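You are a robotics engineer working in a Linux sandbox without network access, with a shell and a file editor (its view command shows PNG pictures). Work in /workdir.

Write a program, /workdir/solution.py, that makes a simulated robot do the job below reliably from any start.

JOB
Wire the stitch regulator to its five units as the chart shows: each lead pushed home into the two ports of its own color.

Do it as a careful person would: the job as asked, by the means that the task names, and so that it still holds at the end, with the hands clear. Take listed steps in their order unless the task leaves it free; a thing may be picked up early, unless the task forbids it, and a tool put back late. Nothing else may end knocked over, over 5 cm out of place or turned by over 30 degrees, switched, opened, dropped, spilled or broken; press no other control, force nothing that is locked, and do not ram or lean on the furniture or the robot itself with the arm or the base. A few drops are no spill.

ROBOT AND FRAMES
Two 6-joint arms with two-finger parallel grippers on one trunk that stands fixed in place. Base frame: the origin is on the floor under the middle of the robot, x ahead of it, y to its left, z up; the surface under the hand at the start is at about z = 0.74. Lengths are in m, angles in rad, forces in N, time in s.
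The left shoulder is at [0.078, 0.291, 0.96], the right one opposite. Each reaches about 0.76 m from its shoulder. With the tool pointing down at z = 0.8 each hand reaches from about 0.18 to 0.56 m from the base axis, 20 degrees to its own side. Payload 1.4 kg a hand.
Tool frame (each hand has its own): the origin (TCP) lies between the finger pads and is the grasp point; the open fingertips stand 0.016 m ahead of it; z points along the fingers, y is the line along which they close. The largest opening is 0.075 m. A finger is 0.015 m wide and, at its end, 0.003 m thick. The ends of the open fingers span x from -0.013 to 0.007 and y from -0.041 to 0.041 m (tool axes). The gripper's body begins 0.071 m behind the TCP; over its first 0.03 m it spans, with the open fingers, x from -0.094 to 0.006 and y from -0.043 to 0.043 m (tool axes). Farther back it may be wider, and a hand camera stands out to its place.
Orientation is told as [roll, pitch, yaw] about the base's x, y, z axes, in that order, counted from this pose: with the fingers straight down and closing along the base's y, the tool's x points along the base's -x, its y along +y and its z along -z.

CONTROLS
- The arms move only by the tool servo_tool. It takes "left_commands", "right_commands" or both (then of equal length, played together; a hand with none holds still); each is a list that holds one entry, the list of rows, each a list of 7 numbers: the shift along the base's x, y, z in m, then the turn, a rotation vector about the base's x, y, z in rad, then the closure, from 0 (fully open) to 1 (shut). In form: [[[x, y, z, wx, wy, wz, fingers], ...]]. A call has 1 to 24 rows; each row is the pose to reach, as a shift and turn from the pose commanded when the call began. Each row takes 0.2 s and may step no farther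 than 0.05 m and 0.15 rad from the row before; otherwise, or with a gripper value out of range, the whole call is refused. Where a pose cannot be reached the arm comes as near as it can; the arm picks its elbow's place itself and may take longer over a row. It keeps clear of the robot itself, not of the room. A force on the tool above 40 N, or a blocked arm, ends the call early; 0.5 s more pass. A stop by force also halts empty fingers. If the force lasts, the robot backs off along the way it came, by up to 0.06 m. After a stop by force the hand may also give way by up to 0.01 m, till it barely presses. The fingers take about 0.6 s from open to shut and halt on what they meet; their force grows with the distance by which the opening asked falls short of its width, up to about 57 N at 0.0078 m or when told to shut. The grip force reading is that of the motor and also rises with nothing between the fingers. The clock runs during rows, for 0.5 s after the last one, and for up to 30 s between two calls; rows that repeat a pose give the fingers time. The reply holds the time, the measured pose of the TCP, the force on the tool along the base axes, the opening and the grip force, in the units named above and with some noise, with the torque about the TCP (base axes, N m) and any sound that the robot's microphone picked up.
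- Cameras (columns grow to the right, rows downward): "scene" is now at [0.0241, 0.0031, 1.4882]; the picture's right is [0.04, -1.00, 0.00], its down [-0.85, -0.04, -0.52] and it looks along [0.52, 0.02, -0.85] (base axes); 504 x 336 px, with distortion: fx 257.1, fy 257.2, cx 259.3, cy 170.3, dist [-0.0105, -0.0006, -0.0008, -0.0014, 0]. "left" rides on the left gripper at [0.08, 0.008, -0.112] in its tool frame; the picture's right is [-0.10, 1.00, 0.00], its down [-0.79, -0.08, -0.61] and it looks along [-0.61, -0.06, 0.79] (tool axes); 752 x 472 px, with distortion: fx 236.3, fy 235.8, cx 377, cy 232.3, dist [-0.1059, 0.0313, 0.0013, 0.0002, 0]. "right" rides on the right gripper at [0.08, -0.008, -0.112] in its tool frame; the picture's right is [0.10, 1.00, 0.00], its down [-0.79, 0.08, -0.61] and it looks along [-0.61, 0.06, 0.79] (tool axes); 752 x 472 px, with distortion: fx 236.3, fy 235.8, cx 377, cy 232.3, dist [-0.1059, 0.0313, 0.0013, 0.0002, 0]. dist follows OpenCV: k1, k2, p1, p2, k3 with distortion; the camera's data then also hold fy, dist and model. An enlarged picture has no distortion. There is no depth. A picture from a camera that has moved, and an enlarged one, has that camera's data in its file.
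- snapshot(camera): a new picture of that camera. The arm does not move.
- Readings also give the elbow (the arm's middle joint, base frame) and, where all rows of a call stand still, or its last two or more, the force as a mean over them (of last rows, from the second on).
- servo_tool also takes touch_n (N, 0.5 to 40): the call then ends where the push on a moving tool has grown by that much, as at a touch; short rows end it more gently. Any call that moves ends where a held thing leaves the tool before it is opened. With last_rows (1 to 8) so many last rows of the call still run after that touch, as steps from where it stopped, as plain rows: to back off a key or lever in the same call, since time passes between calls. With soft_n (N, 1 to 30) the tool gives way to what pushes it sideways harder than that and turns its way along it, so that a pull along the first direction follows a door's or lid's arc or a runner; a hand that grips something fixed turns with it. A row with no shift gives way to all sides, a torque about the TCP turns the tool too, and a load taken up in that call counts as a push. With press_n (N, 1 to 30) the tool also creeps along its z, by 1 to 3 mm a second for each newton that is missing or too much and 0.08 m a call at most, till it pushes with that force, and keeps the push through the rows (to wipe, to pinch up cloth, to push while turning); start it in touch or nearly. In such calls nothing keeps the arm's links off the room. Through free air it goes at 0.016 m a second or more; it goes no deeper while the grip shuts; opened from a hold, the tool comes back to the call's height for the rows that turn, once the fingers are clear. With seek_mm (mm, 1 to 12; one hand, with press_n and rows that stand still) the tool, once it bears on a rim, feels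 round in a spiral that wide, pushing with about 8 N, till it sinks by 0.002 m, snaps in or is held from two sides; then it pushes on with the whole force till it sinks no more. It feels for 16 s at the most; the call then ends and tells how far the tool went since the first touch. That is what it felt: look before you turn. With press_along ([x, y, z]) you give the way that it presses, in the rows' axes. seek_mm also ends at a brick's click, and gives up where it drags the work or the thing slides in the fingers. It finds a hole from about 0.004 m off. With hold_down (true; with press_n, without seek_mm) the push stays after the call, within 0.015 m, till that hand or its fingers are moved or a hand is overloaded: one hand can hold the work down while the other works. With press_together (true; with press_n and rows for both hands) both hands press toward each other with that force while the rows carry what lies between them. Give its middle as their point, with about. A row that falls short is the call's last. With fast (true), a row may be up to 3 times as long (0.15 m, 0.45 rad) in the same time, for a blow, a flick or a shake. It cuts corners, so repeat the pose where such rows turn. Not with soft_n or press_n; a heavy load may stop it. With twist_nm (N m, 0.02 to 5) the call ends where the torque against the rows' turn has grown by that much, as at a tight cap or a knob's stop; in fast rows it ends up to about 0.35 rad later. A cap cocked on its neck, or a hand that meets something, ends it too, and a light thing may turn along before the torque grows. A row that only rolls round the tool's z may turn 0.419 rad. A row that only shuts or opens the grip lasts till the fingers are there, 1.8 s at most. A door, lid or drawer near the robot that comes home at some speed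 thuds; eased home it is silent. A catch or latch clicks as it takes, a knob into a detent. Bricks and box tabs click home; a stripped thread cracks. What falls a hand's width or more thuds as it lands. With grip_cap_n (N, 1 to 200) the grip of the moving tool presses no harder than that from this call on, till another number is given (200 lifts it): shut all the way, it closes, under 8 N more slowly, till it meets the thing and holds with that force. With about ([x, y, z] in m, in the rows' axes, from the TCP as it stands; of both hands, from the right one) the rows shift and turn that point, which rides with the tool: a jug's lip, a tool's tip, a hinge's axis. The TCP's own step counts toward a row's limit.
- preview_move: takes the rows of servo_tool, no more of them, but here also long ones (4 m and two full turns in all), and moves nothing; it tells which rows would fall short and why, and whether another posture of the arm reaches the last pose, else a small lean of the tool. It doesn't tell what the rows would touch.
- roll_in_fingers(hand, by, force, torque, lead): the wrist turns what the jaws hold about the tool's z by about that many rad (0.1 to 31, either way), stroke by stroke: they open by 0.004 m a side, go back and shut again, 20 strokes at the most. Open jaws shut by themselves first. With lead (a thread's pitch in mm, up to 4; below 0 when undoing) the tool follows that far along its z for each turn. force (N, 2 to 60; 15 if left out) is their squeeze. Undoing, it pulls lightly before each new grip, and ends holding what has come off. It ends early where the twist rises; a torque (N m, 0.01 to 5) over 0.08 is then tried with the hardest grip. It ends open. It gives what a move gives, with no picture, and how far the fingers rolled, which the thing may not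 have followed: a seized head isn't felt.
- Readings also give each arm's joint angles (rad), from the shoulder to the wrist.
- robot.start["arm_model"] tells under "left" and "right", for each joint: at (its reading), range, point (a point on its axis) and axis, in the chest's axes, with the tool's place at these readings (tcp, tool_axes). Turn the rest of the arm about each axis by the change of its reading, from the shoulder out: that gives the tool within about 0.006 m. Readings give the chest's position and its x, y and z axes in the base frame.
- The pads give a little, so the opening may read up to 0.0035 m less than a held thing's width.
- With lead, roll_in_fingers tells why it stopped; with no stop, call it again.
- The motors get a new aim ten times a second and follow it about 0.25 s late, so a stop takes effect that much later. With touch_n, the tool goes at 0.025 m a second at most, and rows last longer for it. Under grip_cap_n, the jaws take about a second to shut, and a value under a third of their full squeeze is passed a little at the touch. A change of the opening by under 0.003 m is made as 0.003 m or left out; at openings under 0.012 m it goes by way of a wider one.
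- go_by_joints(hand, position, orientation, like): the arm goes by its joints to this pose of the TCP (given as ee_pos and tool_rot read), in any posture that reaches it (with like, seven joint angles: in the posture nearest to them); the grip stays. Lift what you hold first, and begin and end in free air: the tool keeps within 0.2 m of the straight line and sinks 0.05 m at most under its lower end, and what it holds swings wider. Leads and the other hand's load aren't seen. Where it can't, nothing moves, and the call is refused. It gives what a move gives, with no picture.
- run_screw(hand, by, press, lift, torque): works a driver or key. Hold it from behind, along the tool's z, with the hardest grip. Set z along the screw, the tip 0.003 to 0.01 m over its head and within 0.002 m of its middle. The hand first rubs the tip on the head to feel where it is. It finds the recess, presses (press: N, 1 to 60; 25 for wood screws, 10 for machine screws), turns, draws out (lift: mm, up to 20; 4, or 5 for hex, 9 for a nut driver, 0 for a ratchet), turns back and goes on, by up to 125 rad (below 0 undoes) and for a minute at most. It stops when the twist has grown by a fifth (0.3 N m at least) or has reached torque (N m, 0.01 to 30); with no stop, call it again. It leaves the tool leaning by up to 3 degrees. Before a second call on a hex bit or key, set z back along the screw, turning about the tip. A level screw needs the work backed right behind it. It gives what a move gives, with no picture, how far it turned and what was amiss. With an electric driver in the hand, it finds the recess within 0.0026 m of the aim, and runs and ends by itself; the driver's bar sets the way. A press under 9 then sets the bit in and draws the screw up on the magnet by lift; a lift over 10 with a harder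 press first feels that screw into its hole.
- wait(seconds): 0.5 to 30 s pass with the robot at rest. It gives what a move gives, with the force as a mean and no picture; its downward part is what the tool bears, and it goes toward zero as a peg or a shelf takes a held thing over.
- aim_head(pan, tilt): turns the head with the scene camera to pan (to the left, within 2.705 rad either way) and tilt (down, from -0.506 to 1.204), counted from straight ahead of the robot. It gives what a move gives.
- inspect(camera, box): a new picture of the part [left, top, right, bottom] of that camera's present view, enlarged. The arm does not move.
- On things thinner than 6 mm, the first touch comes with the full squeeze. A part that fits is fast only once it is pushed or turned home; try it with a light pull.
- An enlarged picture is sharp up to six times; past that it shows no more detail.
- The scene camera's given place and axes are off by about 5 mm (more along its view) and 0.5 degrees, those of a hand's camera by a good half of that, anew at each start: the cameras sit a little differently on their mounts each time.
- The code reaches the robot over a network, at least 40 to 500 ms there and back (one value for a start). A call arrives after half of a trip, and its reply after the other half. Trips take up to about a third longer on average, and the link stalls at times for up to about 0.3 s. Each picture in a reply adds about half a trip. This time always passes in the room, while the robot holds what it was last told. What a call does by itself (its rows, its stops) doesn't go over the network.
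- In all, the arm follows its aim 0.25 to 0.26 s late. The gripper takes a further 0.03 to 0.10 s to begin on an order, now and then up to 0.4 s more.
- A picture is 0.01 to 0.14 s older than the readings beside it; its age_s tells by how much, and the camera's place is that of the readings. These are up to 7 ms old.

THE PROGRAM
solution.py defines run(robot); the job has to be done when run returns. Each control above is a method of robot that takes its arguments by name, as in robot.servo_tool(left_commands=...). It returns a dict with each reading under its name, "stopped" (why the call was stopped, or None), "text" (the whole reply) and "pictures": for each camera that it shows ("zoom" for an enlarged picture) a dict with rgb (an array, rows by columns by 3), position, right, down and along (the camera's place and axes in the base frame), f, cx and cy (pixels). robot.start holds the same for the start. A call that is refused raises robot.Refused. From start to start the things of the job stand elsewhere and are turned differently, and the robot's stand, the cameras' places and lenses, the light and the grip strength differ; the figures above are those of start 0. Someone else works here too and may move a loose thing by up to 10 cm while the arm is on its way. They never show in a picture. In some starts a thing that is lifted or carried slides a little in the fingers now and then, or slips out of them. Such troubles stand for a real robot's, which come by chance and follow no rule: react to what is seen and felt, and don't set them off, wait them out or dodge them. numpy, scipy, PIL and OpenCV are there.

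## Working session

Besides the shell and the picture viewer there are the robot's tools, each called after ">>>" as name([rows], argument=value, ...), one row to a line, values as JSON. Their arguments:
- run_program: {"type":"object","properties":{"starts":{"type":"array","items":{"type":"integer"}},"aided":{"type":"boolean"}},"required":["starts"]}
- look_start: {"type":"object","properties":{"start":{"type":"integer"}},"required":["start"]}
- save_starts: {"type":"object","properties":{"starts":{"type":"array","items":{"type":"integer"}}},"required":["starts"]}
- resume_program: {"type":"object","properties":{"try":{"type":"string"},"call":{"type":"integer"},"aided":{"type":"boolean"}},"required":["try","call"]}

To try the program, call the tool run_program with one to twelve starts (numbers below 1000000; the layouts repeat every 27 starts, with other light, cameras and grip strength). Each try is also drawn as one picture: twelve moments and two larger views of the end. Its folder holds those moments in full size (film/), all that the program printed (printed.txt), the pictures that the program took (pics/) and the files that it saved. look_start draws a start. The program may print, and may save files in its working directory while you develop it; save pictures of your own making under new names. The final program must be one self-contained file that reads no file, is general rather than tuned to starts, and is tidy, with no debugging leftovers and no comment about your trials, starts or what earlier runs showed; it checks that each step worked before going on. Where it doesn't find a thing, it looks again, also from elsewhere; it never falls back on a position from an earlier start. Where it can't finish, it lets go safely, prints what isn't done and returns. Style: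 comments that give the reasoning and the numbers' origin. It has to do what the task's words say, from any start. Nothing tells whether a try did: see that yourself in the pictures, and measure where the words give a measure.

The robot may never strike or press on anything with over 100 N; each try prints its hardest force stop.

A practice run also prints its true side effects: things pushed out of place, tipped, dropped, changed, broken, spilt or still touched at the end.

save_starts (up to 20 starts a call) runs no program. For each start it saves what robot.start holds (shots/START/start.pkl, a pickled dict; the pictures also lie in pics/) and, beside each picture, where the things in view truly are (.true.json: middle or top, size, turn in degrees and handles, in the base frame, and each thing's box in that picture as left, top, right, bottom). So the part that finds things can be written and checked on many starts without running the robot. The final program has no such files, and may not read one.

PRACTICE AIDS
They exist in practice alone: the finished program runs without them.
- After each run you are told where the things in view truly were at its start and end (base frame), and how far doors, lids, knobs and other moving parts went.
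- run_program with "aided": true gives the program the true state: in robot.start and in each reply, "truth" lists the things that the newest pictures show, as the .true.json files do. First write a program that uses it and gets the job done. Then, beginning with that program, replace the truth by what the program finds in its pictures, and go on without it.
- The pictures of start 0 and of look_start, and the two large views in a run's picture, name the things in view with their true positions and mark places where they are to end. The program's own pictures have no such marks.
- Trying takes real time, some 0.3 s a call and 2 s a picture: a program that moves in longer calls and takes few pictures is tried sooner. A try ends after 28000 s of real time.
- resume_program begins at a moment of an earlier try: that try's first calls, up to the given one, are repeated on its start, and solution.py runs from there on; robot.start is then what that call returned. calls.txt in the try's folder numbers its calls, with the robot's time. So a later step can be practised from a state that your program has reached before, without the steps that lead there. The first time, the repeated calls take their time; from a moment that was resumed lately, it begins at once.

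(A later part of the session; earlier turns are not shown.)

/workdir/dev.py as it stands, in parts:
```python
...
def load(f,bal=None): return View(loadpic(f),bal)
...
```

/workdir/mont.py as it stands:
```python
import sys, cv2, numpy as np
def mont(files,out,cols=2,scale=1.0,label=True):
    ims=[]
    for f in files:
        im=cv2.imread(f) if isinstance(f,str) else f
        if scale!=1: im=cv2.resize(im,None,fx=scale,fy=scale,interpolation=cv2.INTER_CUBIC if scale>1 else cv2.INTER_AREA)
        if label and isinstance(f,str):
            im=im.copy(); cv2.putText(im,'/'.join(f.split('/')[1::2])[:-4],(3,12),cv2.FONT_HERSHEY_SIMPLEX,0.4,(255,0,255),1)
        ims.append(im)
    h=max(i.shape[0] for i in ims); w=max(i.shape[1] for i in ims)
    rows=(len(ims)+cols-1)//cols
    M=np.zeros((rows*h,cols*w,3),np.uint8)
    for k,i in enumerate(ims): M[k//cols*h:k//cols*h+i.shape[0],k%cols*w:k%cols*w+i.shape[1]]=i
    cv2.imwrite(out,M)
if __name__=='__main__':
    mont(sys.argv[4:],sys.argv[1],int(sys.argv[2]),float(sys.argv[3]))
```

```bash
cd /workdir && cat src/e_hand.py src/f_room.py
```

```text
# ---------------------------------------------------------------------------
# An arm with its hand and camera
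# ---------------------------------------------------------------------------
JOINTS = [0, 1, 3, 4, 5, 6]                 # the readings' third joint is a dummy
# A moving joint trails its command by this much (rad), its friction over its stiffness.
FRICTION = np.array([0.0045, 0.013, 0.010, 0.0095, 0.0095, 0.008])


class Stopped(Exception):
    """A move ended early."""


class Hand:
    """All poses that go in and out are true ones, in the frame of the table and the row of ports. The
    difference to the readings (joint offsets, sag, the stand) is learnt from each picture of the row."""

    def __init__(self, robot, name, model):
        self.robot, self.name, self.side = robot, name, 1 if name == "left" else -1
        chest = np.array(robot.start["chest position"])
        self.home_q = np.array(model["at"])[JOINTS]
        self.limits = np.array(model["range"])[JOINTS]
        self.points = np.array(model["point"])[JOINTS] + chest
        self.axes = unit(np.array(model["axis"])[JOINTS])
        u, _, v = np.linalg.svd(np.array(model["tool_axes"]).T)
        self.home = Pose(model["tcp"] + chest, u @ v)
        self.told_mount = Pose([0.08, 0.0078 * self.side, -0.1116],
                               turn([-0.4962, -0.5471, 1.6016] if self.side > 0 else [-0.5327, -0.4841, 1.4156]))
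        self.mount, self.camera = self.told_mount, Camera(robot, name)
        # Errors: 6 joint offsets, the give of 4 joints under the arm's weight (rad per N m), the stand's shift.
        self.errors = np.r_[np.zeros(6), 0.001, 0.005, 0.005, 0.005, np.zeros(3)]
        self.doubt = np.diag(np.r_[0.02, 0.015, 0.02, 0.03, 0.03, 0.04, 0.001, 0.003, 0.01, 0.015, 0.010, 0.008, 0.003] ** 2)
        self.rest = self.sighted = np.zeros(6)
        self.opening = OPENING
        self.update(robot.start)
        self.command = self.reading
        self.sounds = []

    # --- kinematics ---
    def chain(self, q):
        """The tool's pose at joint angles q, and each joint's point and axis."""
        R, shift, points, axes = np.eye(3), np.zeros(3), [], []
        for point, axis, angle in zip(self.points, self.axes, q - self.home_q):
            points.append(R @ point + shift)
            axes.append(R @ axis)
            R = R @ turn(axis * angle)
            shift = points[-1] - R @ point
        return Pose(shift, R) @ self.home, np.array(points), np.array(axes)

    def jacobian(self, q, at=None):
        tool, points, axes = self.chain(q)
        return np.vstack([np.cross(axes, (tool.p if at is None else at) - points).T, axes.T])

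    def invert(self, tool, q):
        """Joint angles near q for a pose in the arm's own frame (limits aside), and how far they miss it."""
        scale = np.array([1, 1, 1, 0.2, 0.2, 0.2])
        for _ in range(30):
            now, points, axes = self.chain(q)
            miss = (tool - now) * scale
            if np.linalg.norm(miss) < 2e-5:
                break
            J = np.vstack([np.cross(axes, now.p - points).T, 0.2 * axes.T])
            step = J.T @ np.linalg.solve(J @ J.T + 1e-5 * np.eye(6), miss)
            q = q + step * min(1, 0.5 / np.abs(step).max())
            q[2] = max(q[2], 0.2)               # keeps the elbow on its side of the stretched arm
        return q, np.linalg.norm(miss)

    def error_terms(self, q):
        """How each of the first ten errors shows in the joint angles at q. The masses are rough."""
        tool, points, axes = self.chain(q)
        masses = [(1.2, points[1:3].mean(0)), (1.0, points[2:4].mean(0)), (0.45, points[4]), (0.4, points[5]),
                  (0.8, tool([-0.035, 0, -0.11]))]
        loads = [sum(9.81 * m * np.cross(Z, at - points[j]) @ axes[j] for m, at in masses[max(j - 1, 0):])
                 for j in range(6)]
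        return np.hstack([np.eye(6), np.diag(loads)[:, 1:5]])

    def offsets(self, q):
        """True joint angles less the readings. What the model left over at the last sighting counts nearby."""
        return self.error_terms(q) @ self.errors[:10] + self.rest * np.exp(-np.sum((q - self.sighted) ** 2) / 0.5)

    def true_at(self, q):
        return self.chain(q + self.offsets(q))[0].shifted(self.errors[10:])

    def joints_for(self, tool, q=None):
        """The joint readings at which the tool truly has this pose, or None if it is out of reach."""
        if q is None:
            # Start from a middle posture that faces the spot, with the wrist rolled the short way.
            facing = np.arctan2(*(tool.p - self.points[0])[1::-1])
            roll = wrap(np.arctan2(-tool.R[0, 1], tool.R[1, 1]) - facing)
            q = np.array([-self.side * facing, 0.6, 1.7, 0.4, 1.57, self.side * roll])
        q, miss = self.invert(tool.shifted(-self.errors[10:]), q)
        return q - self.offsets(q - self.offsets(q)) if miss < 1e-4 else None

    def room(self, q):
        """How far (rad) the posture is from the nearest joint limit or the stretched elbow."""
        return -1 if q is None else min((q - self.limits[:, 0]).min(), (self.limits[:, 1] - q).min(), q[2] - 0.45)

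    # --- state ---
    def update(self, reply):
        self.reading = Pose(reply[self.name + "_ee_pos"],
                            Rotation.from_euler("xyz", reply[self.name + "_tool_rot"]).as_matrix() @ DOWN)
        self.q = self.invert(self.reading, np.array(reply[self.name + "_joint angles"])[JOINTS])[0]
        self.force = np.array(reply[self.name + "_contact_force"])
        self.width = reply[self.name + "_gripper_width"]

    @property
    def tool(self):
        return self.true_at(self.q)

    @property
    def lag(self):
        return self.invert(self.command, self.q)[0] - self.q

    def look(self, at=None, zoom=1):
        """A new picture, whole or enlarged round a point; its pose is the best guess of the true one."""
        view = self.camera.whole() if zoom == 1 else self.camera.enlarged(self.tool @ self.mount, at, zoom)
        self.reading = view.told @ self.told_mount.inv()
        self.q = self.invert(self.reading, self.q)[0]
        view.pose = self.tool @ self.mount
        return view

    def sight_row(self, view, row):
        """Fits the row in a picture of this hand, sets the picture's pose and learns from it (a Kalman step).
        Returns the count of fitting points at each port, or None."""
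        J = np.hstack([self.jacobian(self.q, view.pose.p) @ self.error_terms(self.q), np.eye(6)[:, :3]])
        unsteady = np.diag(np.r_[[0.0015] * 3, [0.005] * 3] ** 2)     # what the errors' model leaves over
        spread = J @ self.doubt @ J.T + unsteady
        unsure = np.trace(spread[3:, 3:]) > 0.02 ** 2
        fit = fit_row(view, row, spread) if np.abs(self.q - self.sighted).max() < 0.1 else None
        fit = fit or fit_row(view, row, 4 * spread, 0.045 if unsure else 0.015)
        if fit is None:
            return None
        change, information, fits = fit
        view.pose = view.pose + change
        self.rest = np.zeros(6)
        if np.abs(self.q - self.sighted).max() > 0.1:       # nearer by, the picture tells nothing new of the model
            gain = self.doubt @ J.T @ np.linalg.inv(spread)
            self.errors = self.errors + gain @ (view.pose - self.tool @ self.mount)
            left = np.linalg.inv(np.linalg.inv(spread) + information)
            self.doubt = self.doubt - gain @ (spread - left) @ gain.T
        self.sighted = self.q
        self.rest = np.linalg.solve(self.jacobian(self.q, view.pose.p), view.pose - self.tool @ self.mount)
        return fits

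    # --- motion ---
    def send(self, aims, **options):
        """Plays aims (joint angles as commanded), one row each. Returns why it stopped, or None."""
        closure = float(np.clip(1 - self.opening / OPENING, 0, 1))
        poses, last = [], self.command
        for aim in aims:
            pose = self.chain(aim)[0]
            step = pose - last
            count = int(max(np.linalg.norm(step[:3]) / 0.048, np.linalg.norm(step[3:]) / 0.145)) + 1
            poses += [last + step * (n + 1) / count for n in range(count)]
            last = pose
        while poses:
            # Up to 20 rows a call, so that no row turns by half a circle from the call's start.
            rows = [[*map(float, pose - self.command), closure] for pose in poses[:24]]
            reply = self.robot.servo_tool(**{self.name + "_commands": [rows]}, **options)
            self.update(reply)
            self.reply = reply
            self.command, poses = poses[:24][-1], poses[24:]
            if reply["stopped"] or "out of reach" in reply["text"]:
                self.command = self.reading
                return reply["stopped"] or "out of reach"
        return None

    def follow(self, path, **options):
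        """Moves through joint readings. Each joint is led by its friction's lag, on the side it moves to."""
        lag, last, aims = np.clip(self.lag, -FRICTION, FRICTION), self.q, []
        for q in path:
            moves = np.abs(q - last) > 0.0006
            lag = np.where(moves, np.sign(q - last) * FRICTION, lag)
            last = np.where(moves, q, last)
            aims.append(q + lag)
        return self.send(aims, **options)

    def path(self, *goals, step=0.03, start=None):
        """Joint readings along straight lines through the goals, or None if part of it is out of reach."""
        path, q = [], self.q if start is None else start
        for goal in goals:
            now, end = self.true_at(q), self.joints_for(goal)
            if self.room(end) < -0.1:
                return None
            # The turn about the vertical goes the way that the wrist's roll allows, even if it is the long way.
            spin = self.side * ((end[5] - end[0]) - (q[5] - q[0]))
            spin += wrap(np.arctan2(-goal.R[0, 1], goal.R[1, 1]) - np.arctan2(-now.R[0, 1], now.R[1, 1]) - spin)
            tilt = turn_of(turn(-Z * spin) @ goal.R @ now.R.T)
            count = int(max(np.linalg.norm(goal.p - now.p) / step, np.hypot(spin, np.linalg.norm(tilt)) / 0.125)) + 1
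            for t in np.arange(1, count + 1) / count:
                q = self.joints_for(Pose(now.p + t * (goal.p - now.p), turn(Z * spin * t) @ turn(tilt * t) @ now.R), q)
                if q is None or (q < self.limits[:, 0] + 0.01).any() or (q > self.limits[:, 1] - 0.01).any():
                    return None
                path.append(q)
        return path

    def move(self, *goals, step=0.03, **options):
        path = self.path(*goals, step=step)
        if path is None:
            raise Stopped("out of reach")
        why = self.follow(path, **options)
        if why:
            raise Stopped(why)

    def grip(self, opening, **options):
        self.opening = opening
        return self.send([self.q + self.lag] * 2, **options)

# ---------------------------------------------------------------------------
# The head's camera: where the row stands, and where the plugs lie
# ---------------------------------------------------------------------------
def search_row(view):
    """The row's rough pose: the level one, facing the robot, that puts most colour onto its plates."""
    xs, ys, headings = np.meshgrid(np.arange(0.42, 0.68, 0.004), np.arange(-0.3, 0.3, 0.004), np.radians(np.arange(-12, 13, 1.5)))
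    score = 0
    for colour, along in PORTS:
        if colour != "black":
            image = cv2.GaussianBlur(view.map(colour), (0, 0), 1.5)
            spots = np.stack([xs - along * np.sin(headings), ys + along * np.cos(headings), 0 * xs + PORT_Z], -1)
            score = score + np.minimum(sample(image, view.project(spots)), 0.7)
    best = np.unravel_index(score.argmax(), score.shape)
    return level([xs[best], ys[best], PORT_Z], headings[best]) if score[best] > 2.0 else None


class Head:
    """The scene camera. Its own small error of pose is learnt together with the row's pose."""

    def __init__(self, robot):
        self.camera, self.error = Camera(robot, "scene"), np.zeros(6)

    def look(self, at=None, zoom=1):
        view = self.camera.whole() if zoom == 1 else self.camera.enlarged(self.camera.lens.told + self.error, at, zoom)
        view.pose = view.told + self.error
        return view

    def find_row(self):
        row = search_row(self.look())
        if row is None:
            return None
        views = [self.look(row([0, along, 0]), 4) for along in (0.13, -0.14)]
        sights = [(view, *plate_spots(view, row, 0.015)) for view in views]
        if min(len(points) for _, points, _ in sights) < 3:
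            return None

        def moved(x):
            return level(row.p + np.r_[x[6:8], 0], row.heading() + x[8])

        def misses(x):
            return np.concatenate([(view.project(moved(x)(row.inv()(points)), view.told + x[:6]) - spots).ravel()
                                   for view, points, spots in sights])

        # The camera is specified to about 5 mm and half a degree.
        x, _, error = solve(misses, 1.0, information_of([0.005] * 3, [0.009] * 3, 0.05, 0.05, 0.2), steps=10)
        self.error = x[:6]
        return moved(x) if np.median(np.abs(error)) < 1.5 else None
```

```bash
cd /workdir && cat exp/lab.py exp/e3.py exp/e4.py dev.py
```

```text
import pickle, time
np.set_printoptions(precision=4,suppress=True,linewidth=200)
D=np.radians
class Spy:
    def __init__(s,r): s.r=r; s.start=r.start; s.Refused=r.Refused; s.n=0; s.log=[]; s.truth=r.start.get('truth',[]); s.views=[]
    def __getattr__(s,name):
        def f(**k):
            r=getattr(s.r,name)(**k); s.n+=1
            s.log.append((s.n,name,k,{a:b for a,b in r.items() if a!='pictures'}))
            if r.get('truth'): s.truth=r['truth']
            ex=[l for l in r['text'].split('\n') if l.strip() and not l.startswith(('left_','right_','chest','head','clock','left joints','right joints'))]
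            if name not in('snapshot','inspect') and (r['stopped'] or ex): print('  !',s.n,r['stopped'],ex)
            return r
        return f
def fmt(P): return f"{(P.p*1e3).round(1)} {np.degrees(Rotation.from_matrix(P.R).as_euler('xyz')).round(1)}"
def ftool(P): return fmt(Pose(P.p,P.R@DOWN))
def d6(d): return f"{(d[:3]*1e3).round(1)} {np.degrees(d[3:]).round(1)}"
def run(robot):
    spy=Spy(robot)
    try: main(spy)
    finally: pickle.dump((spy.log,spy.views),open('log.pkl','wb'))
def restore(r,run,name):
    S=pickle.load(open(f'/workdir/runs/{run}/state.pkl','rb'))
    model=r.start.get('arm_model') or pickle.load(open(f"/workdir/shots/{run.split('start')[1]}/start.pkl",'rb'))['arm_model']
    h=Hand(r,name,model[name]); h.errors=S['errors']; h.mount=Pose(*S['mount']); h.command=Pose(*S['cmd']); h.opening=0
    h.doubt=h.doubt*0.02
    return h,Pose(*S['row']),Pose(*S['held'])
APEX=FINGERTIP*[1,0,1]
def grasp_pose(plug,back,pitch,clear=0.003):
    along=0.002 if back else -0.009
    R=aim([0,0,0],plug.heading()+np.pi*back,pitch).R
    apex=plug.p+plug.R[:,0]*along; apex[2]=plug.p[2]-BODY[2]+clear
    return Pose(apex-R@APEX,R)
def see(r,h,row,plug,colour,tag):
    z=h.look(plug.p,3)
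    F=find_plugs(z,colour,plug.p[:2]-0.025,plug.p[:2]+0.025,0.0007); r.views.append((r.n,z.pose.p,z.pose.R))
    g,share,cov=fit_plug(z,F[0][1],colour,[0.005,0.005,0.005,0.005,0.005,0.2])
    t=min((t for t in r.truth if colour+' plug' in t['name']),key=lambda t:np.linalg.norm(g.p-t['centre']))
    print(r.n,tag,'plug',round(F[0][0],2),fmt(F[0][1]),'->',fmt(g),round(share,2),'sd',(np.sqrt(np.diag(cov))*1e3).round(2),'true',t['centre'],t['yaw']+90)
    return g
def pick(r,h,row,plug,colour,back,pitch):
    h.opening=0.04
    h.move(grasp_pose(plug,back,pitch).shifted(Z*0.07),grasp_pose(plug,back,pitch).shifted(Z*0.035))
    plug=see(r,h,row,plug,colour,'hover')
    h.move(grasp_pose(plug,back,pitch).shifted(Z*0.012)); 
    plug=see(r,h,row,plug,colour,'low')
    goal=grasp_pose(plug,back,pitch); h.move(goal,step=0.006); print(' miss',d6(h.tool-goal),h.force)
    plug=see(r,h,row,plug,colour,'down')
    print(' in hand',fmt(h.tool.inv()@plug))
    h.grip(0.0); print(' width',h.width,h.reply[h.name+'_grasp_force'],h.force,d6(h.tool-goal))
    h.look(plug.p,4)
    return h.tool.inv()@plug
def main(r):
    H={n:Hand(r,n,r.start['arm_model'][n]) for n in('left','right')}
    for h in H.values():
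        g=aim([0.24,0.3*h.side,0.98],0,0); h.move(g); print(h.name,d6(h.tool-g),h.lag*1e3)
    r.aim_head(pan=0,tilt=0.95)
    head=Head(r); row=head.find_row(); print('row',fmt(row),head.error)
    v=head.look(); colour='blue'
    plugs=[p for s,p in find_plugs(v,colour,(0.2,-0.45),(row.p[0]-0.02,0.52),0.00125)[:2]]
    plug=max(plugs,key=lambda p:p.p[1]); print(fmt(plug))
    h=H['right']
    h.move(aim([0.33,-0.2,0.86],0,0)); h.look()
    z=h.look(h.tool.p,3); tool,share=fit_fingers(z,h.tool,h.side); print('fingers',d6(tool-h.tool),share)
    h.mount=tool.inv()@z.pose
    for (x,y,z,yaw,pitch) in ((-0.12,-0.2,0.05,0,25),(-0.07,-0.04,0.03,15,30),(-0.08,-0.22,0.03,-20,15)):
        h.move(aim(row([x,y,z]),D(yaw),D(pitch)))
        v=h.look(); before=v.pose; fits=h.sight_row(v,row); print('row',fits,d6(v.pose-before),h.errors,h.rest)
    held=pick(r,h,row,plug,colour,1,D(15))
    z0=h.tool.p[2]
    # turn outward: the tip goes from -x by way of -y
    spot=level([0.38,0.035,TABLE+BODY[2]],D(118))
    g=spot@held.inv(); h.move(h.tool.shifted(Z*0.025),g.shifted(Z*0.025)); 
    h.move(g,step=0.008); print(' miss',d6(h.tool-g),h.force); h.look(spot.p,3)
    h.grip(0.04); h.move(h.tool.shifted(Z*0.04)); plug=see(r,h,row,spot,colour,'after')
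    held=pick(r,h,row,plug,colour,0,D(35))
    port=row@level([0,-0.205,0],0); length=BODY[0]+TIPS[colour][0]
    def goal(gap): return port@level([-length-gap,0,0],0)@held.inv()
    h.move(h.tool.shifted(Z*0.035),goal(0.06).shifted(Z*0.005),goal(0.02)); head.look([0.45,-0.15,0.75],3)
    for gap in (0.008,0.003):
        v=h.look(); before=v.pose; fits=h.sight_row(v,row); print(r.n,'row',fits,d6(v.pose-before))
        z=h.look(h.tool.p,5)
        g,share,cov=fit_plug(z,h.tool@held,colour,[0.002,0.001,0.002,0.02,0.1,0.03])
        print('  held',fmt(h.tool.inv()@g),share,(np.sqrt(np.diag(cov))*1e3).round(2),'at port',fmt(port.inv()@g))
        held=h.tool.inv()@g
        h.move(goal(gap)); print(' miss',d6(h.tool-goal(gap)),h.force)
    pickle.dump({'row':(row.p,row.R),'held':(held.p,held.R),'errors':h.errors,'mount':(h.mount.p,h.mount.R),'cmd':(h.command.p,h.command.R)},open('state.pkl','wb'))
    print('SAVED at',r.n)
    def rep(tag,look=True,learn=False):
        s=f"{r.n} {tag} F {h.force} lag {(h.lag*1e3).round()} model {fmt(port.inv()@h.tool@held)}"
        if look:
            v=h.look(); keep=(h.errors,h.rest,h.sighted,h.doubt); fits=h.sight_row(v,row)
            s+=f" seen {fmt(port.inv()@v.pose@h.mount.inv()@held)}"
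            if not learn: h.errors,h.rest,h.sighted,h.doubt=keep
        print(s, [ (t['centre'],t['yaw']) for t in r.truth if 'blue plug' in t['name']][0])
    rep('start',True,True)
    h.move(goal(-0.003),step=0.001); rep('in',True,True)
    q=h.joints_for(goal(-0.005),h.q); lag=np.clip(h.lag,-FRICTION,FRICTION)
    per=h.jacobian(q,(goal(0)@held)(X*length))[:3].T@row.R[:,0]/np.array([80,80,80,10,10,10.]); print(per)
    last=0
    for F in (3,6,9,12):
        why=h.send([q+lag+per*f for f in np.linspace(last,F,4)[1:]]); last=F
        rep(f'F{F}')
    for F in (15,):
        why=h.send([h.q+h.lag]*8,press_n=F,press_along=[1,0,0],hold_down=True)
        rep(f'press{F}')
    z=h.look(h.tool.p,4)
KP=np.array([80,80,80,10,10,10.])
def main(r):
    h,row,held=restore(r,'013_start0','right'); colour='blue'
    port=row@level([0,-0.205,0],0); length=BODY[0]+TIPS[colour][0]
    L=Hand(r,'left',r.start['arm_model']['left'])
    L.move(aim(row([-0.11,0.03,0.05]),0,D(25))); v=L.look(); print(L.sight_row(v,row))
    L.opening=0.0
    L.move(aim([0.44,-0.01,0.83],D(-115),D(35)),aim([0.46,-0.01,0.785],D(-115),D(38))); L.look()
    def goal(gap): return port@level([-length-gap,0,0],0)@held.inv()
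    def rep(tag,learn=False):
        s=f"{r.n} {tag} F {h.force} model {fmt(port.inv()@h.tool@held)}"
        v=h.look(); keep=(h.errors,h.rest,h.sighted,h.doubt); fits=h.sight_row(v,row)
        s+=f" seen {fmt(port.inv()@v.pose@h.mount.inv()@held)}"
        if not learn: h.errors,h.rest,h.sighted,h.doubt=keep
        print(s, [ (t['centre']) for t in r.truth if 'blue plug' in t['name']][0])
    rep('start',True)
    h.move(goal(-0.003),step=0.001); rep('in',True)
    q=h.joints_for(goal(-0.003),h.q); lag=np.clip(h.lag,-FRICTION,FRICTION)
    G=h.jacobian(q,(goal(0)@held)(X*length))[:3].T@row.R/KP[:,None]
    M=h.jacobian(q)[3:].T@row.R/KP[:,None]
    def push(*F,**k): return h.send([q+lag+G@f[:3]+(M@f[3:] if len(f)>3 else 0) for f in F],**k)
    push([1,0,0],[2,0,0],[2,-1.5,0],[2,-1.5,0],[4,0,0]); rep('F4')
    for F,w in ((16,0),(16,1),(24,1),(30,1)):
        up=[[f,0,0] for f in np.linspace(4,F,int(F/4.5)+1)[1:]]
        hold=[[F,0,0,0,0.25*w*a,0.25*w*b] for a,b in ((1,0),(0,1),(-1,0),(0,-1),(1,0),(0,1),(-1,0),(0,0))]
        why=push(*(up+hold+up[-2::-1]+[[3,0,0]])); rep(f'F{F} w{w}')
        L.look(port([-0.015,0,0.01]),6)
        if why: break
import glob, json, pickle, os
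for _f in sorted(glob.glob('/workdir/src/[a-y]_*.py')): exec(compile(open(_f).read(),_f,'exec'))
np.set_printoptions(precision=4,suppress=True,linewidth=200)
def loadpic(f):
    d=json.load(open(f[:-4]+'.json')); d['rgb']=cv2.imread(f)[:,:,::-1].copy(); return d
def load(f,bal=None): return View(loadpic(f),bal)
def piclog(run):
    L=pickle.load(open(f'runs/{run}/log.pkl','rb')); fs=[f for f in sorted(glob.glob(f'runs/{run}/pics/*.png'),key=lambda f:int(os.path.basename(f).split('_')[0])) if not os.path.basename(f).startswith('000')]
    return list(zip(fs,[l for l in L if l[1] in ('snapshot','inspect')]))
def draw_plug(v,plug,colour,im=None,k=1):
    im=bgr(v) if im is None else im
    pts=body_outline(plug.inv()(v.pose.p))[0]
    for u in v.project(plug(pts)): cv2.circle(im,tuple(int(round(a)) for a in u),0,(255,0,255),-1)
    for C in (tip_corners(colour),boot_corners()):
        cv2.polylines(im,[np.int32(cv2.convexHull(np.float32(v.project(plug(C))))*16)],True,(255,255,0),1,cv2.LINE_AA,4)
    return im
def crop(im,c,w,h=None,k=1):
    h=h or w; return cv2.resize(cv2.getRectSubPix(im,(w,h),(float(int(c[0]))+0.5,float(int(c[1]))+0.5)),None,fx=k,fy=k,interpolation=cv2.INTER_CUBIC)
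from mont import mont
def bgr(v): return np.ascontiguousarray(np.clip(v.rgb[:,:,::-1],0,255).astype('u1'))
```

View /workdir/start0/pics/000_scene.png

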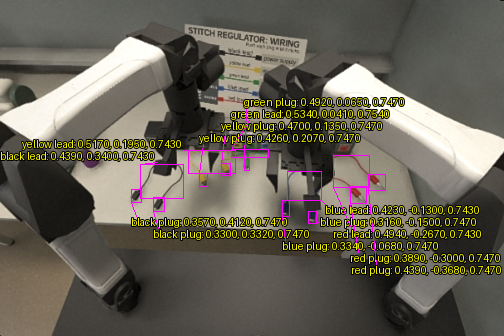

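```bash
cd /workdir && ls runs shots/0 shots/0/pics runs/013_start0 runs/013_start0/pics && cat shots/0/pics/*scene*.true.json | head -c 6000; cat mont.py
```

```text
runs:
002_start1
003_start0
004_start1
004_start2
004_start3
004_start4
004_start5
004_start6
005_start0
006_start0
006_start4
007_start0
008_start0
009_start0
010_start0
011_start0
012_start0
013_start0
014_start0
015_start0
016_start0
017_start0
018_start0
019_start0

runs/013_start0:
calls.txt
film
film.png
log.pkl
pics
printed.txt
solution.py
state.pkl

runs/013_start0/pics:
000_left.json
000_left.png
000_right.json
000_right.png
000_scene.json
000_scene.png
005_scene.json
005_scene.png
006_zoom.json
006_zoom.png
007_zoom.json
007_zoom.png
008_scene.json
008_scene.png
010_right.json
010_right.png
011_zoom.json
011_zoom.png
014_right.json
014_right.png
016_right.json
016_right.png
019_right.json
019_right.png
021_zoom.json
021_zoom.png
023_zoom.json
023_zoom.png
026_zoom.json
026_zoom.png
028_zoom.json
028_zoom.png
032_zoom.json
032_zoom.png
036_zoom.json
036_zoom.png
040_zoom.json
040_zoom.png
042_zoom.json
042_zoom.png
045_zoom.json
045_zoom.png
047_zoom.json
047_zoom.png
051_zoom.json
051_zoom.png
052_right.json
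052_right.png
053_zoom.json
053_zoom.png
055_right.json
055_right.png
056_zoom.json
056_zoom.png
059_right.json
059_right.png
061_right.json
061_right.png
064_right.json
064_right.png
066_right.json
066_right.png
068_right.json
068_right.png
071_right.json
071_right.png
073_right.json
073_right.png
074_zoom.json
074_zoom.png

shots/0:
pics
start.pkl

shots/0/pics:
000_left.json
000_left.png
000_left.true.json
000_right.json
000_right.png
000_right.true.json
000_scene.json
000_scene.png
000_scene.true.json
{"time_s": 0.0, "things": [{"name": "black lead", "centre": [0.439, 0.34, 0.743], "corners": [[0.378, 0.405, 0.747], [0.352, 0.325, 0.747], [0.457, 0.285, 0.742], [0.492, 0.365, 0.742]], "top_z": 0.747, "box": [140, 164, 183, 198]}, {"name": "black plug", "centre": [0.357, 0.412, 0.747], "size": [0.018, 0.015, 0.05], "yaw": 72.0, "tilt": 90, "foot_top_z": [0.74, 0.755], "box": [131, 189, 141, 202]}, {"name": "black plug", "centre": [0.33, 0.332, 0.747], "size": [0.018, 0.015, 0.05], "yaw": 72.0, "tilt": 90, "foot_top_z": [0.74, 0.755], "box": [153, 197, 164, 211]}, {"name": "yellow lead", "centre": [0.517, 0.195, 0.743], "corners": [[0.524, 0.269, 0.742], [0.447, 0.22, 0.747], [0.526, 0.11, 0.743], [0.542, 0.126, 0.743]], "top_z": 0.748, "box": [188, 150, 235, 173]}, {"name": "yellow plug", "centre": [0.426, 0.207, 0.747], "size": [0.018, 0.015, 0.053], "yaw": 121.0, "tilt": 90, "foot_top_z": [0.74, 0.755], "box": [199, 173, 207, 186]}, {"name": "yellow plug", "centre": [0.47, 0.135, 0.747], "size": [0.018, 0.015, 0.053], "yaw": 121.0, "tilt": 90, "foot_top_z": [0.74, 0.755], "box": [221, 163, 230, 175]}, {"name": "green lead", "centre": [0.534, 0.041, 0.754], "corners": [[0.516, 0.114, 0.766], [0.508, -0.021, 0.747], [0.531, -0.026, 0.759], [0.536, 0.111, 0.767]], "top_z":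 0.774, "box": [231, 149, 268, 157]}, {"name": "green plug", "centre": [0.492, 0.065, 0.747], "size": [0.018, 0.015, 0.053], "yaw": 84.0, "tilt": 90, "foot_top_z": [0.74, 0.755], "box": [244, 157, 249, 170]}, {"name": "green plug", "centre": [0.484, -0.018, 0.747], "size": [0.018, 0.015, 0.053], "yaw": 84.0, "tilt": 90, "foot_top_z": [0.74, 0.755]}, {"name": "blue lead", "centre": [0.423, -0.13, 0.743], "corners": [[0.356, -0.072, 0.747], [0.338, -0.154, 0.747], [0.45, -0.178, 0.742], [0.473, -0.105, 0.742]], "top_z": 0.747, "box": [287, 171, 321, 200]}, {"name": "blue plug", "centre": [0.334, -0.068, 0.747], "size": [0.018, 0.015, 0.049], "yaw": 78.0, "tilt": 90, "foot_top_z": [0.74, 0.755], "box": [282, 200, 289, 216]}, {"name": "blue plug", "centre": [0.316, -0.15, 0.747], "size": [0.018, 0.015, 0.049], "yaw": 78.0, "tilt": 90, "foot_top_z": [0.74, 0.755], "box": [308, 211, 316, 223]}, {"name": "red lead", "centre": [0.494, -0.267, 0.743], "corners": [[0.5, -0.208, 0.742], [0.415, -0.28, 0.747], [0.465, -0.348, 0.747], [0.542, -0.295, 0.742]], "top_z": 0.747, "box": [333, 155, 369, 187]}, {"name": "red plug", "centre": [0.389, -0.3, 0.747], "size": [0.018, 0.015, 0.07], "yaw": 126.0, "tilt": 90, "foot_top_z": [0.74, 0.755], "box": [350, 186, 366, 203]}, {"name": "red plug", "centre": [0.439, -0.368, 0.747], "size": [0.018, 0.015, 0.07], "yaw": 126.0, "tilt": 90, "foot_top_z": [0.74, 0.755], "box": [368, 174, 385, 190]}]}import sys, cv2, numpy as np
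def mont(files,out,cols=2,scale=1.0,label=True):
    ims=[]
    for f in files:
        im=cv2.imread(f) if isinstance(f,str) else f
        if scale!=1: im=cv2.resize(im,None,fx=scale,fy=scale,interpolation=cv2.INTER_CUBIC if scale>1 else cv2.INTER_AREA)
        if label and isinstance(f,str):
            im=im.copy(); cv2.putText(im,'/'.join(f.split('/')[1::2])[:-4],(3,12),cv2.FONT_HERSHEY_SIMPLEX,0.4,(255,0,255),1)
        ims.append(im)
    h=max(i.shape[0] for i in ims); w=max(i.shape[1] for i in ims)
    rows=(len(ims)+cols-1)//cols
    M=np.zeros((rows*h,cols*w,3),np.uint8)
    for k,i in enumerate(ims): M[k//cols*h:k//cols*h+i.shape[0],k%cols*w:k%cols*w+i.shape[1]]=i
    cv2.imwrite(out,M)
if __name__=='__main__':
    mont(sys.argv[4:],sys.argv[1],int(sys.argv[2]),float(sys.argv[3]))
```

```bash
cd /workdir && ls runs/004_start1/pics | head -50; python3 mont.py /tmp/m.png 2 1.6 runs/013_start0/pics/008_scene.png runs/013_start0/pics/006_zoom.png runs/013_start0/pics/007_zoom.png runs/013_start0/film/$(ls runs/013_start0/film | tail -1); ls runs/013_start0/film
```

```text
000_left.json
000_left.png
000_right.json
000_right.png
000_scene.json
000_scene.png
003_scene.json
003_scene.png
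004_zoom.json
004_zoom.png
005_zoom.json
005_zoom.png
00_0s.png
01_6s.png
02_8s.png
03_14s.png
04_19s.png
05_31s.png
06_36s.png
07_47s.png
08_55s.png
09_61s.png
10_74s.png
11_78s.png
```

View /tmp/m.png

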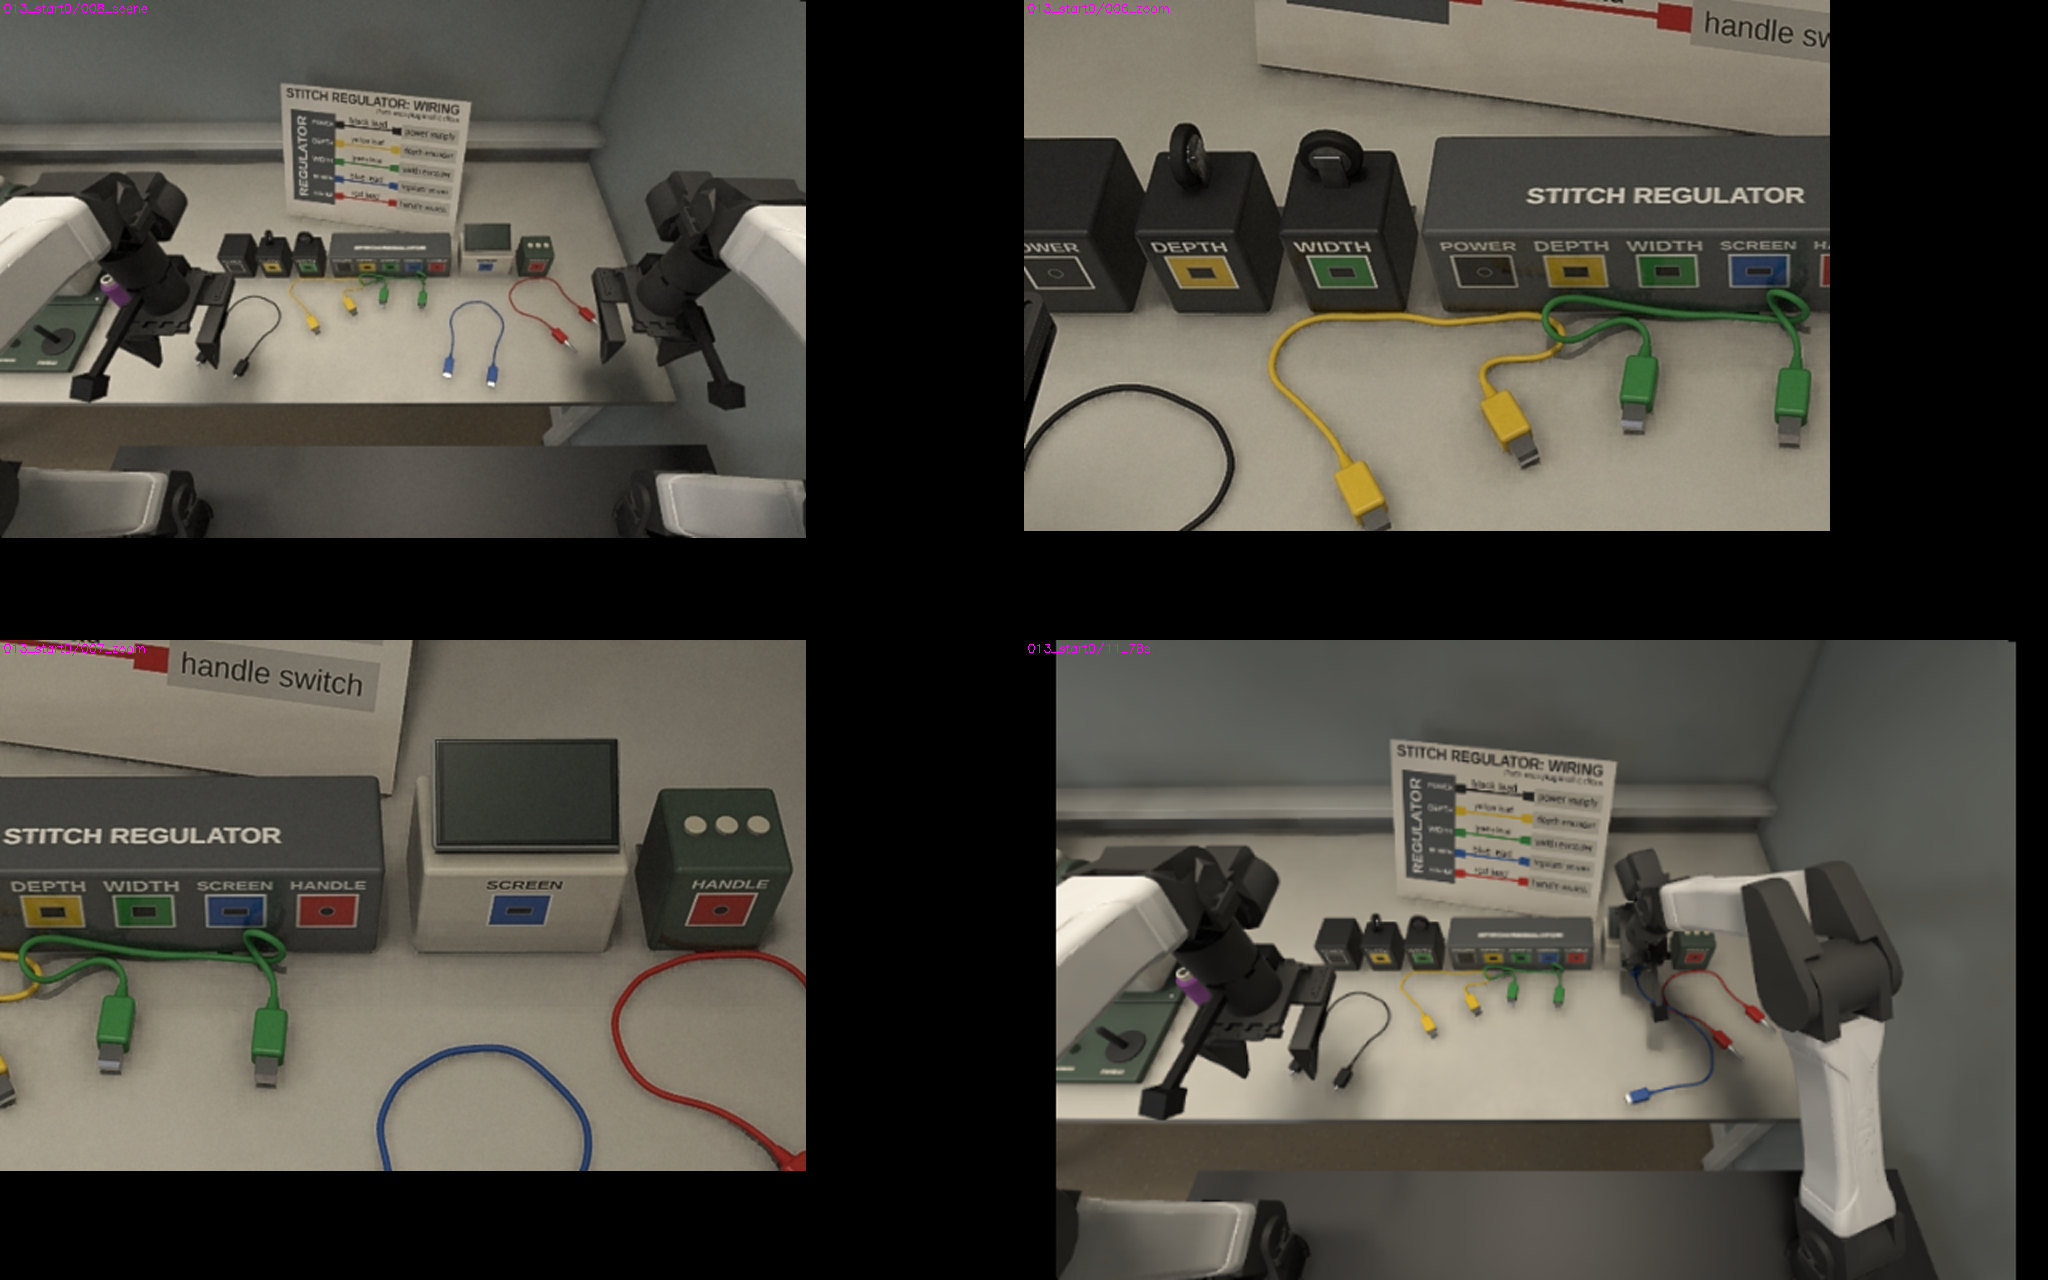

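```bash
cd /workdir && cat > /tmp/v.py <<'E'
exec(open('/workdir/dev.py').read())
ims=[]
for s in range(1,7):
    im=cv2.imread(f'runs/004_start{s}/pics/003_scene.png')[110:270,90:430]
    ims.append(cv2.resize(im,None,fx=2.6,fy=2.6,interpolation=cv2.INTER_CUBIC))
mont(ims,'/tmp/m.png',2)
S=pickle.load(open('shots/0/start.pkl','rb'))
for n in('left','right'):
    m=S['arm_model'][n]; print(n,{k:np.array(v).round(3).tolist() for k,v in m.items()})
E
python3 /tmp/v.py; cat runs/019_start0/printed.txt | tail -20
```

```text
[ 8 16 16  6 16 16  8 16  9  0]
4 start F [ 4.5  1.8 -2.2] model [-30.1  -2.7  -6.7] [-0.6  0.9 -0.1] seen [-29.5  -3.1  -7.4] [-0.5  1.1  0.1] [0.515, -0.158, 0.775]
6 in F [-0.8 -0.6  0. ] model [-24.2   0.1  -0. ] [ 0.1  0.7 -0.1] seen [-24.7   0.7   0.1] [-0.1  0.6  0.1] [0.52, -0.154, 0.782]
8 F4 F [-5.8 -1.5 -2.4] model [-22.1  -2.6   1.2] [-0.1  0.2 -0.3] seen [-24.2   0.6   0.3] [-0.1  0.5  0.1] [0.521, -0.154, 0.782]
10 F16 w0 F [-2.3 -0.4 -1.4] model [-20.7  -1.9   0.8] [ 0.1 -0.1 -0.4] seen [-22.1   0.1  -0. ] [ 0.2  0.1 -0. ] [0.523, -0.155, 0.782]
13 F16 w1 F [ 0.8  0.6 -5. ] model [-18.6  -2.4   1. ] [ 0.1 -0.4 -0.4] seen [-20.1  -0.   -0.1] [ 0.  -0.3 -0. ] [0.525, -0.155, 0.782]
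  ! 16 None ['heard: snap']
16 F24 w1 F [ 1.1  0.9 -2.7] model [-14.7  -0.5   0.8] [ 0.3 -1.2 -0.4] seen [-15.5   0.1  -0.3] [ 0.2 -1.  -0.2] [0.529, -0.155, 0.782]
  ! 19 stopped in row 9 (right hand): the arm was blocked; the commanded pose is now the measured one ['stops so far: 1', 'stopped in row 9 (right hand): the arm was blocked; the commanded pose is now the measured one']
19 F30 w1 F [-3.  -0.6 -3.9] model [-16.2  -3.6   0.3] [ 0.5 -0.3 -0.5] seen [-17.   -0.3   0. ] [ 0.6 -0.3 -0.1] [0.528, -0.155, 0.782]Traceback (most recent call last):
  File "/tmp/v.py", line 9, in <module>
    m=S['arm_model'][n]; print(n,{k:np.array(v).round(3).tolist() for k,v in m.items()})
                                    ~~~~~~~~~~~~~~~~~^^^
numpy._core._exceptions._UFuncOutputCastingError: Cannot cast ufunc 'multiply' output from dtype('float64') to dtype('bool') with casting rule 'same_kind'
```

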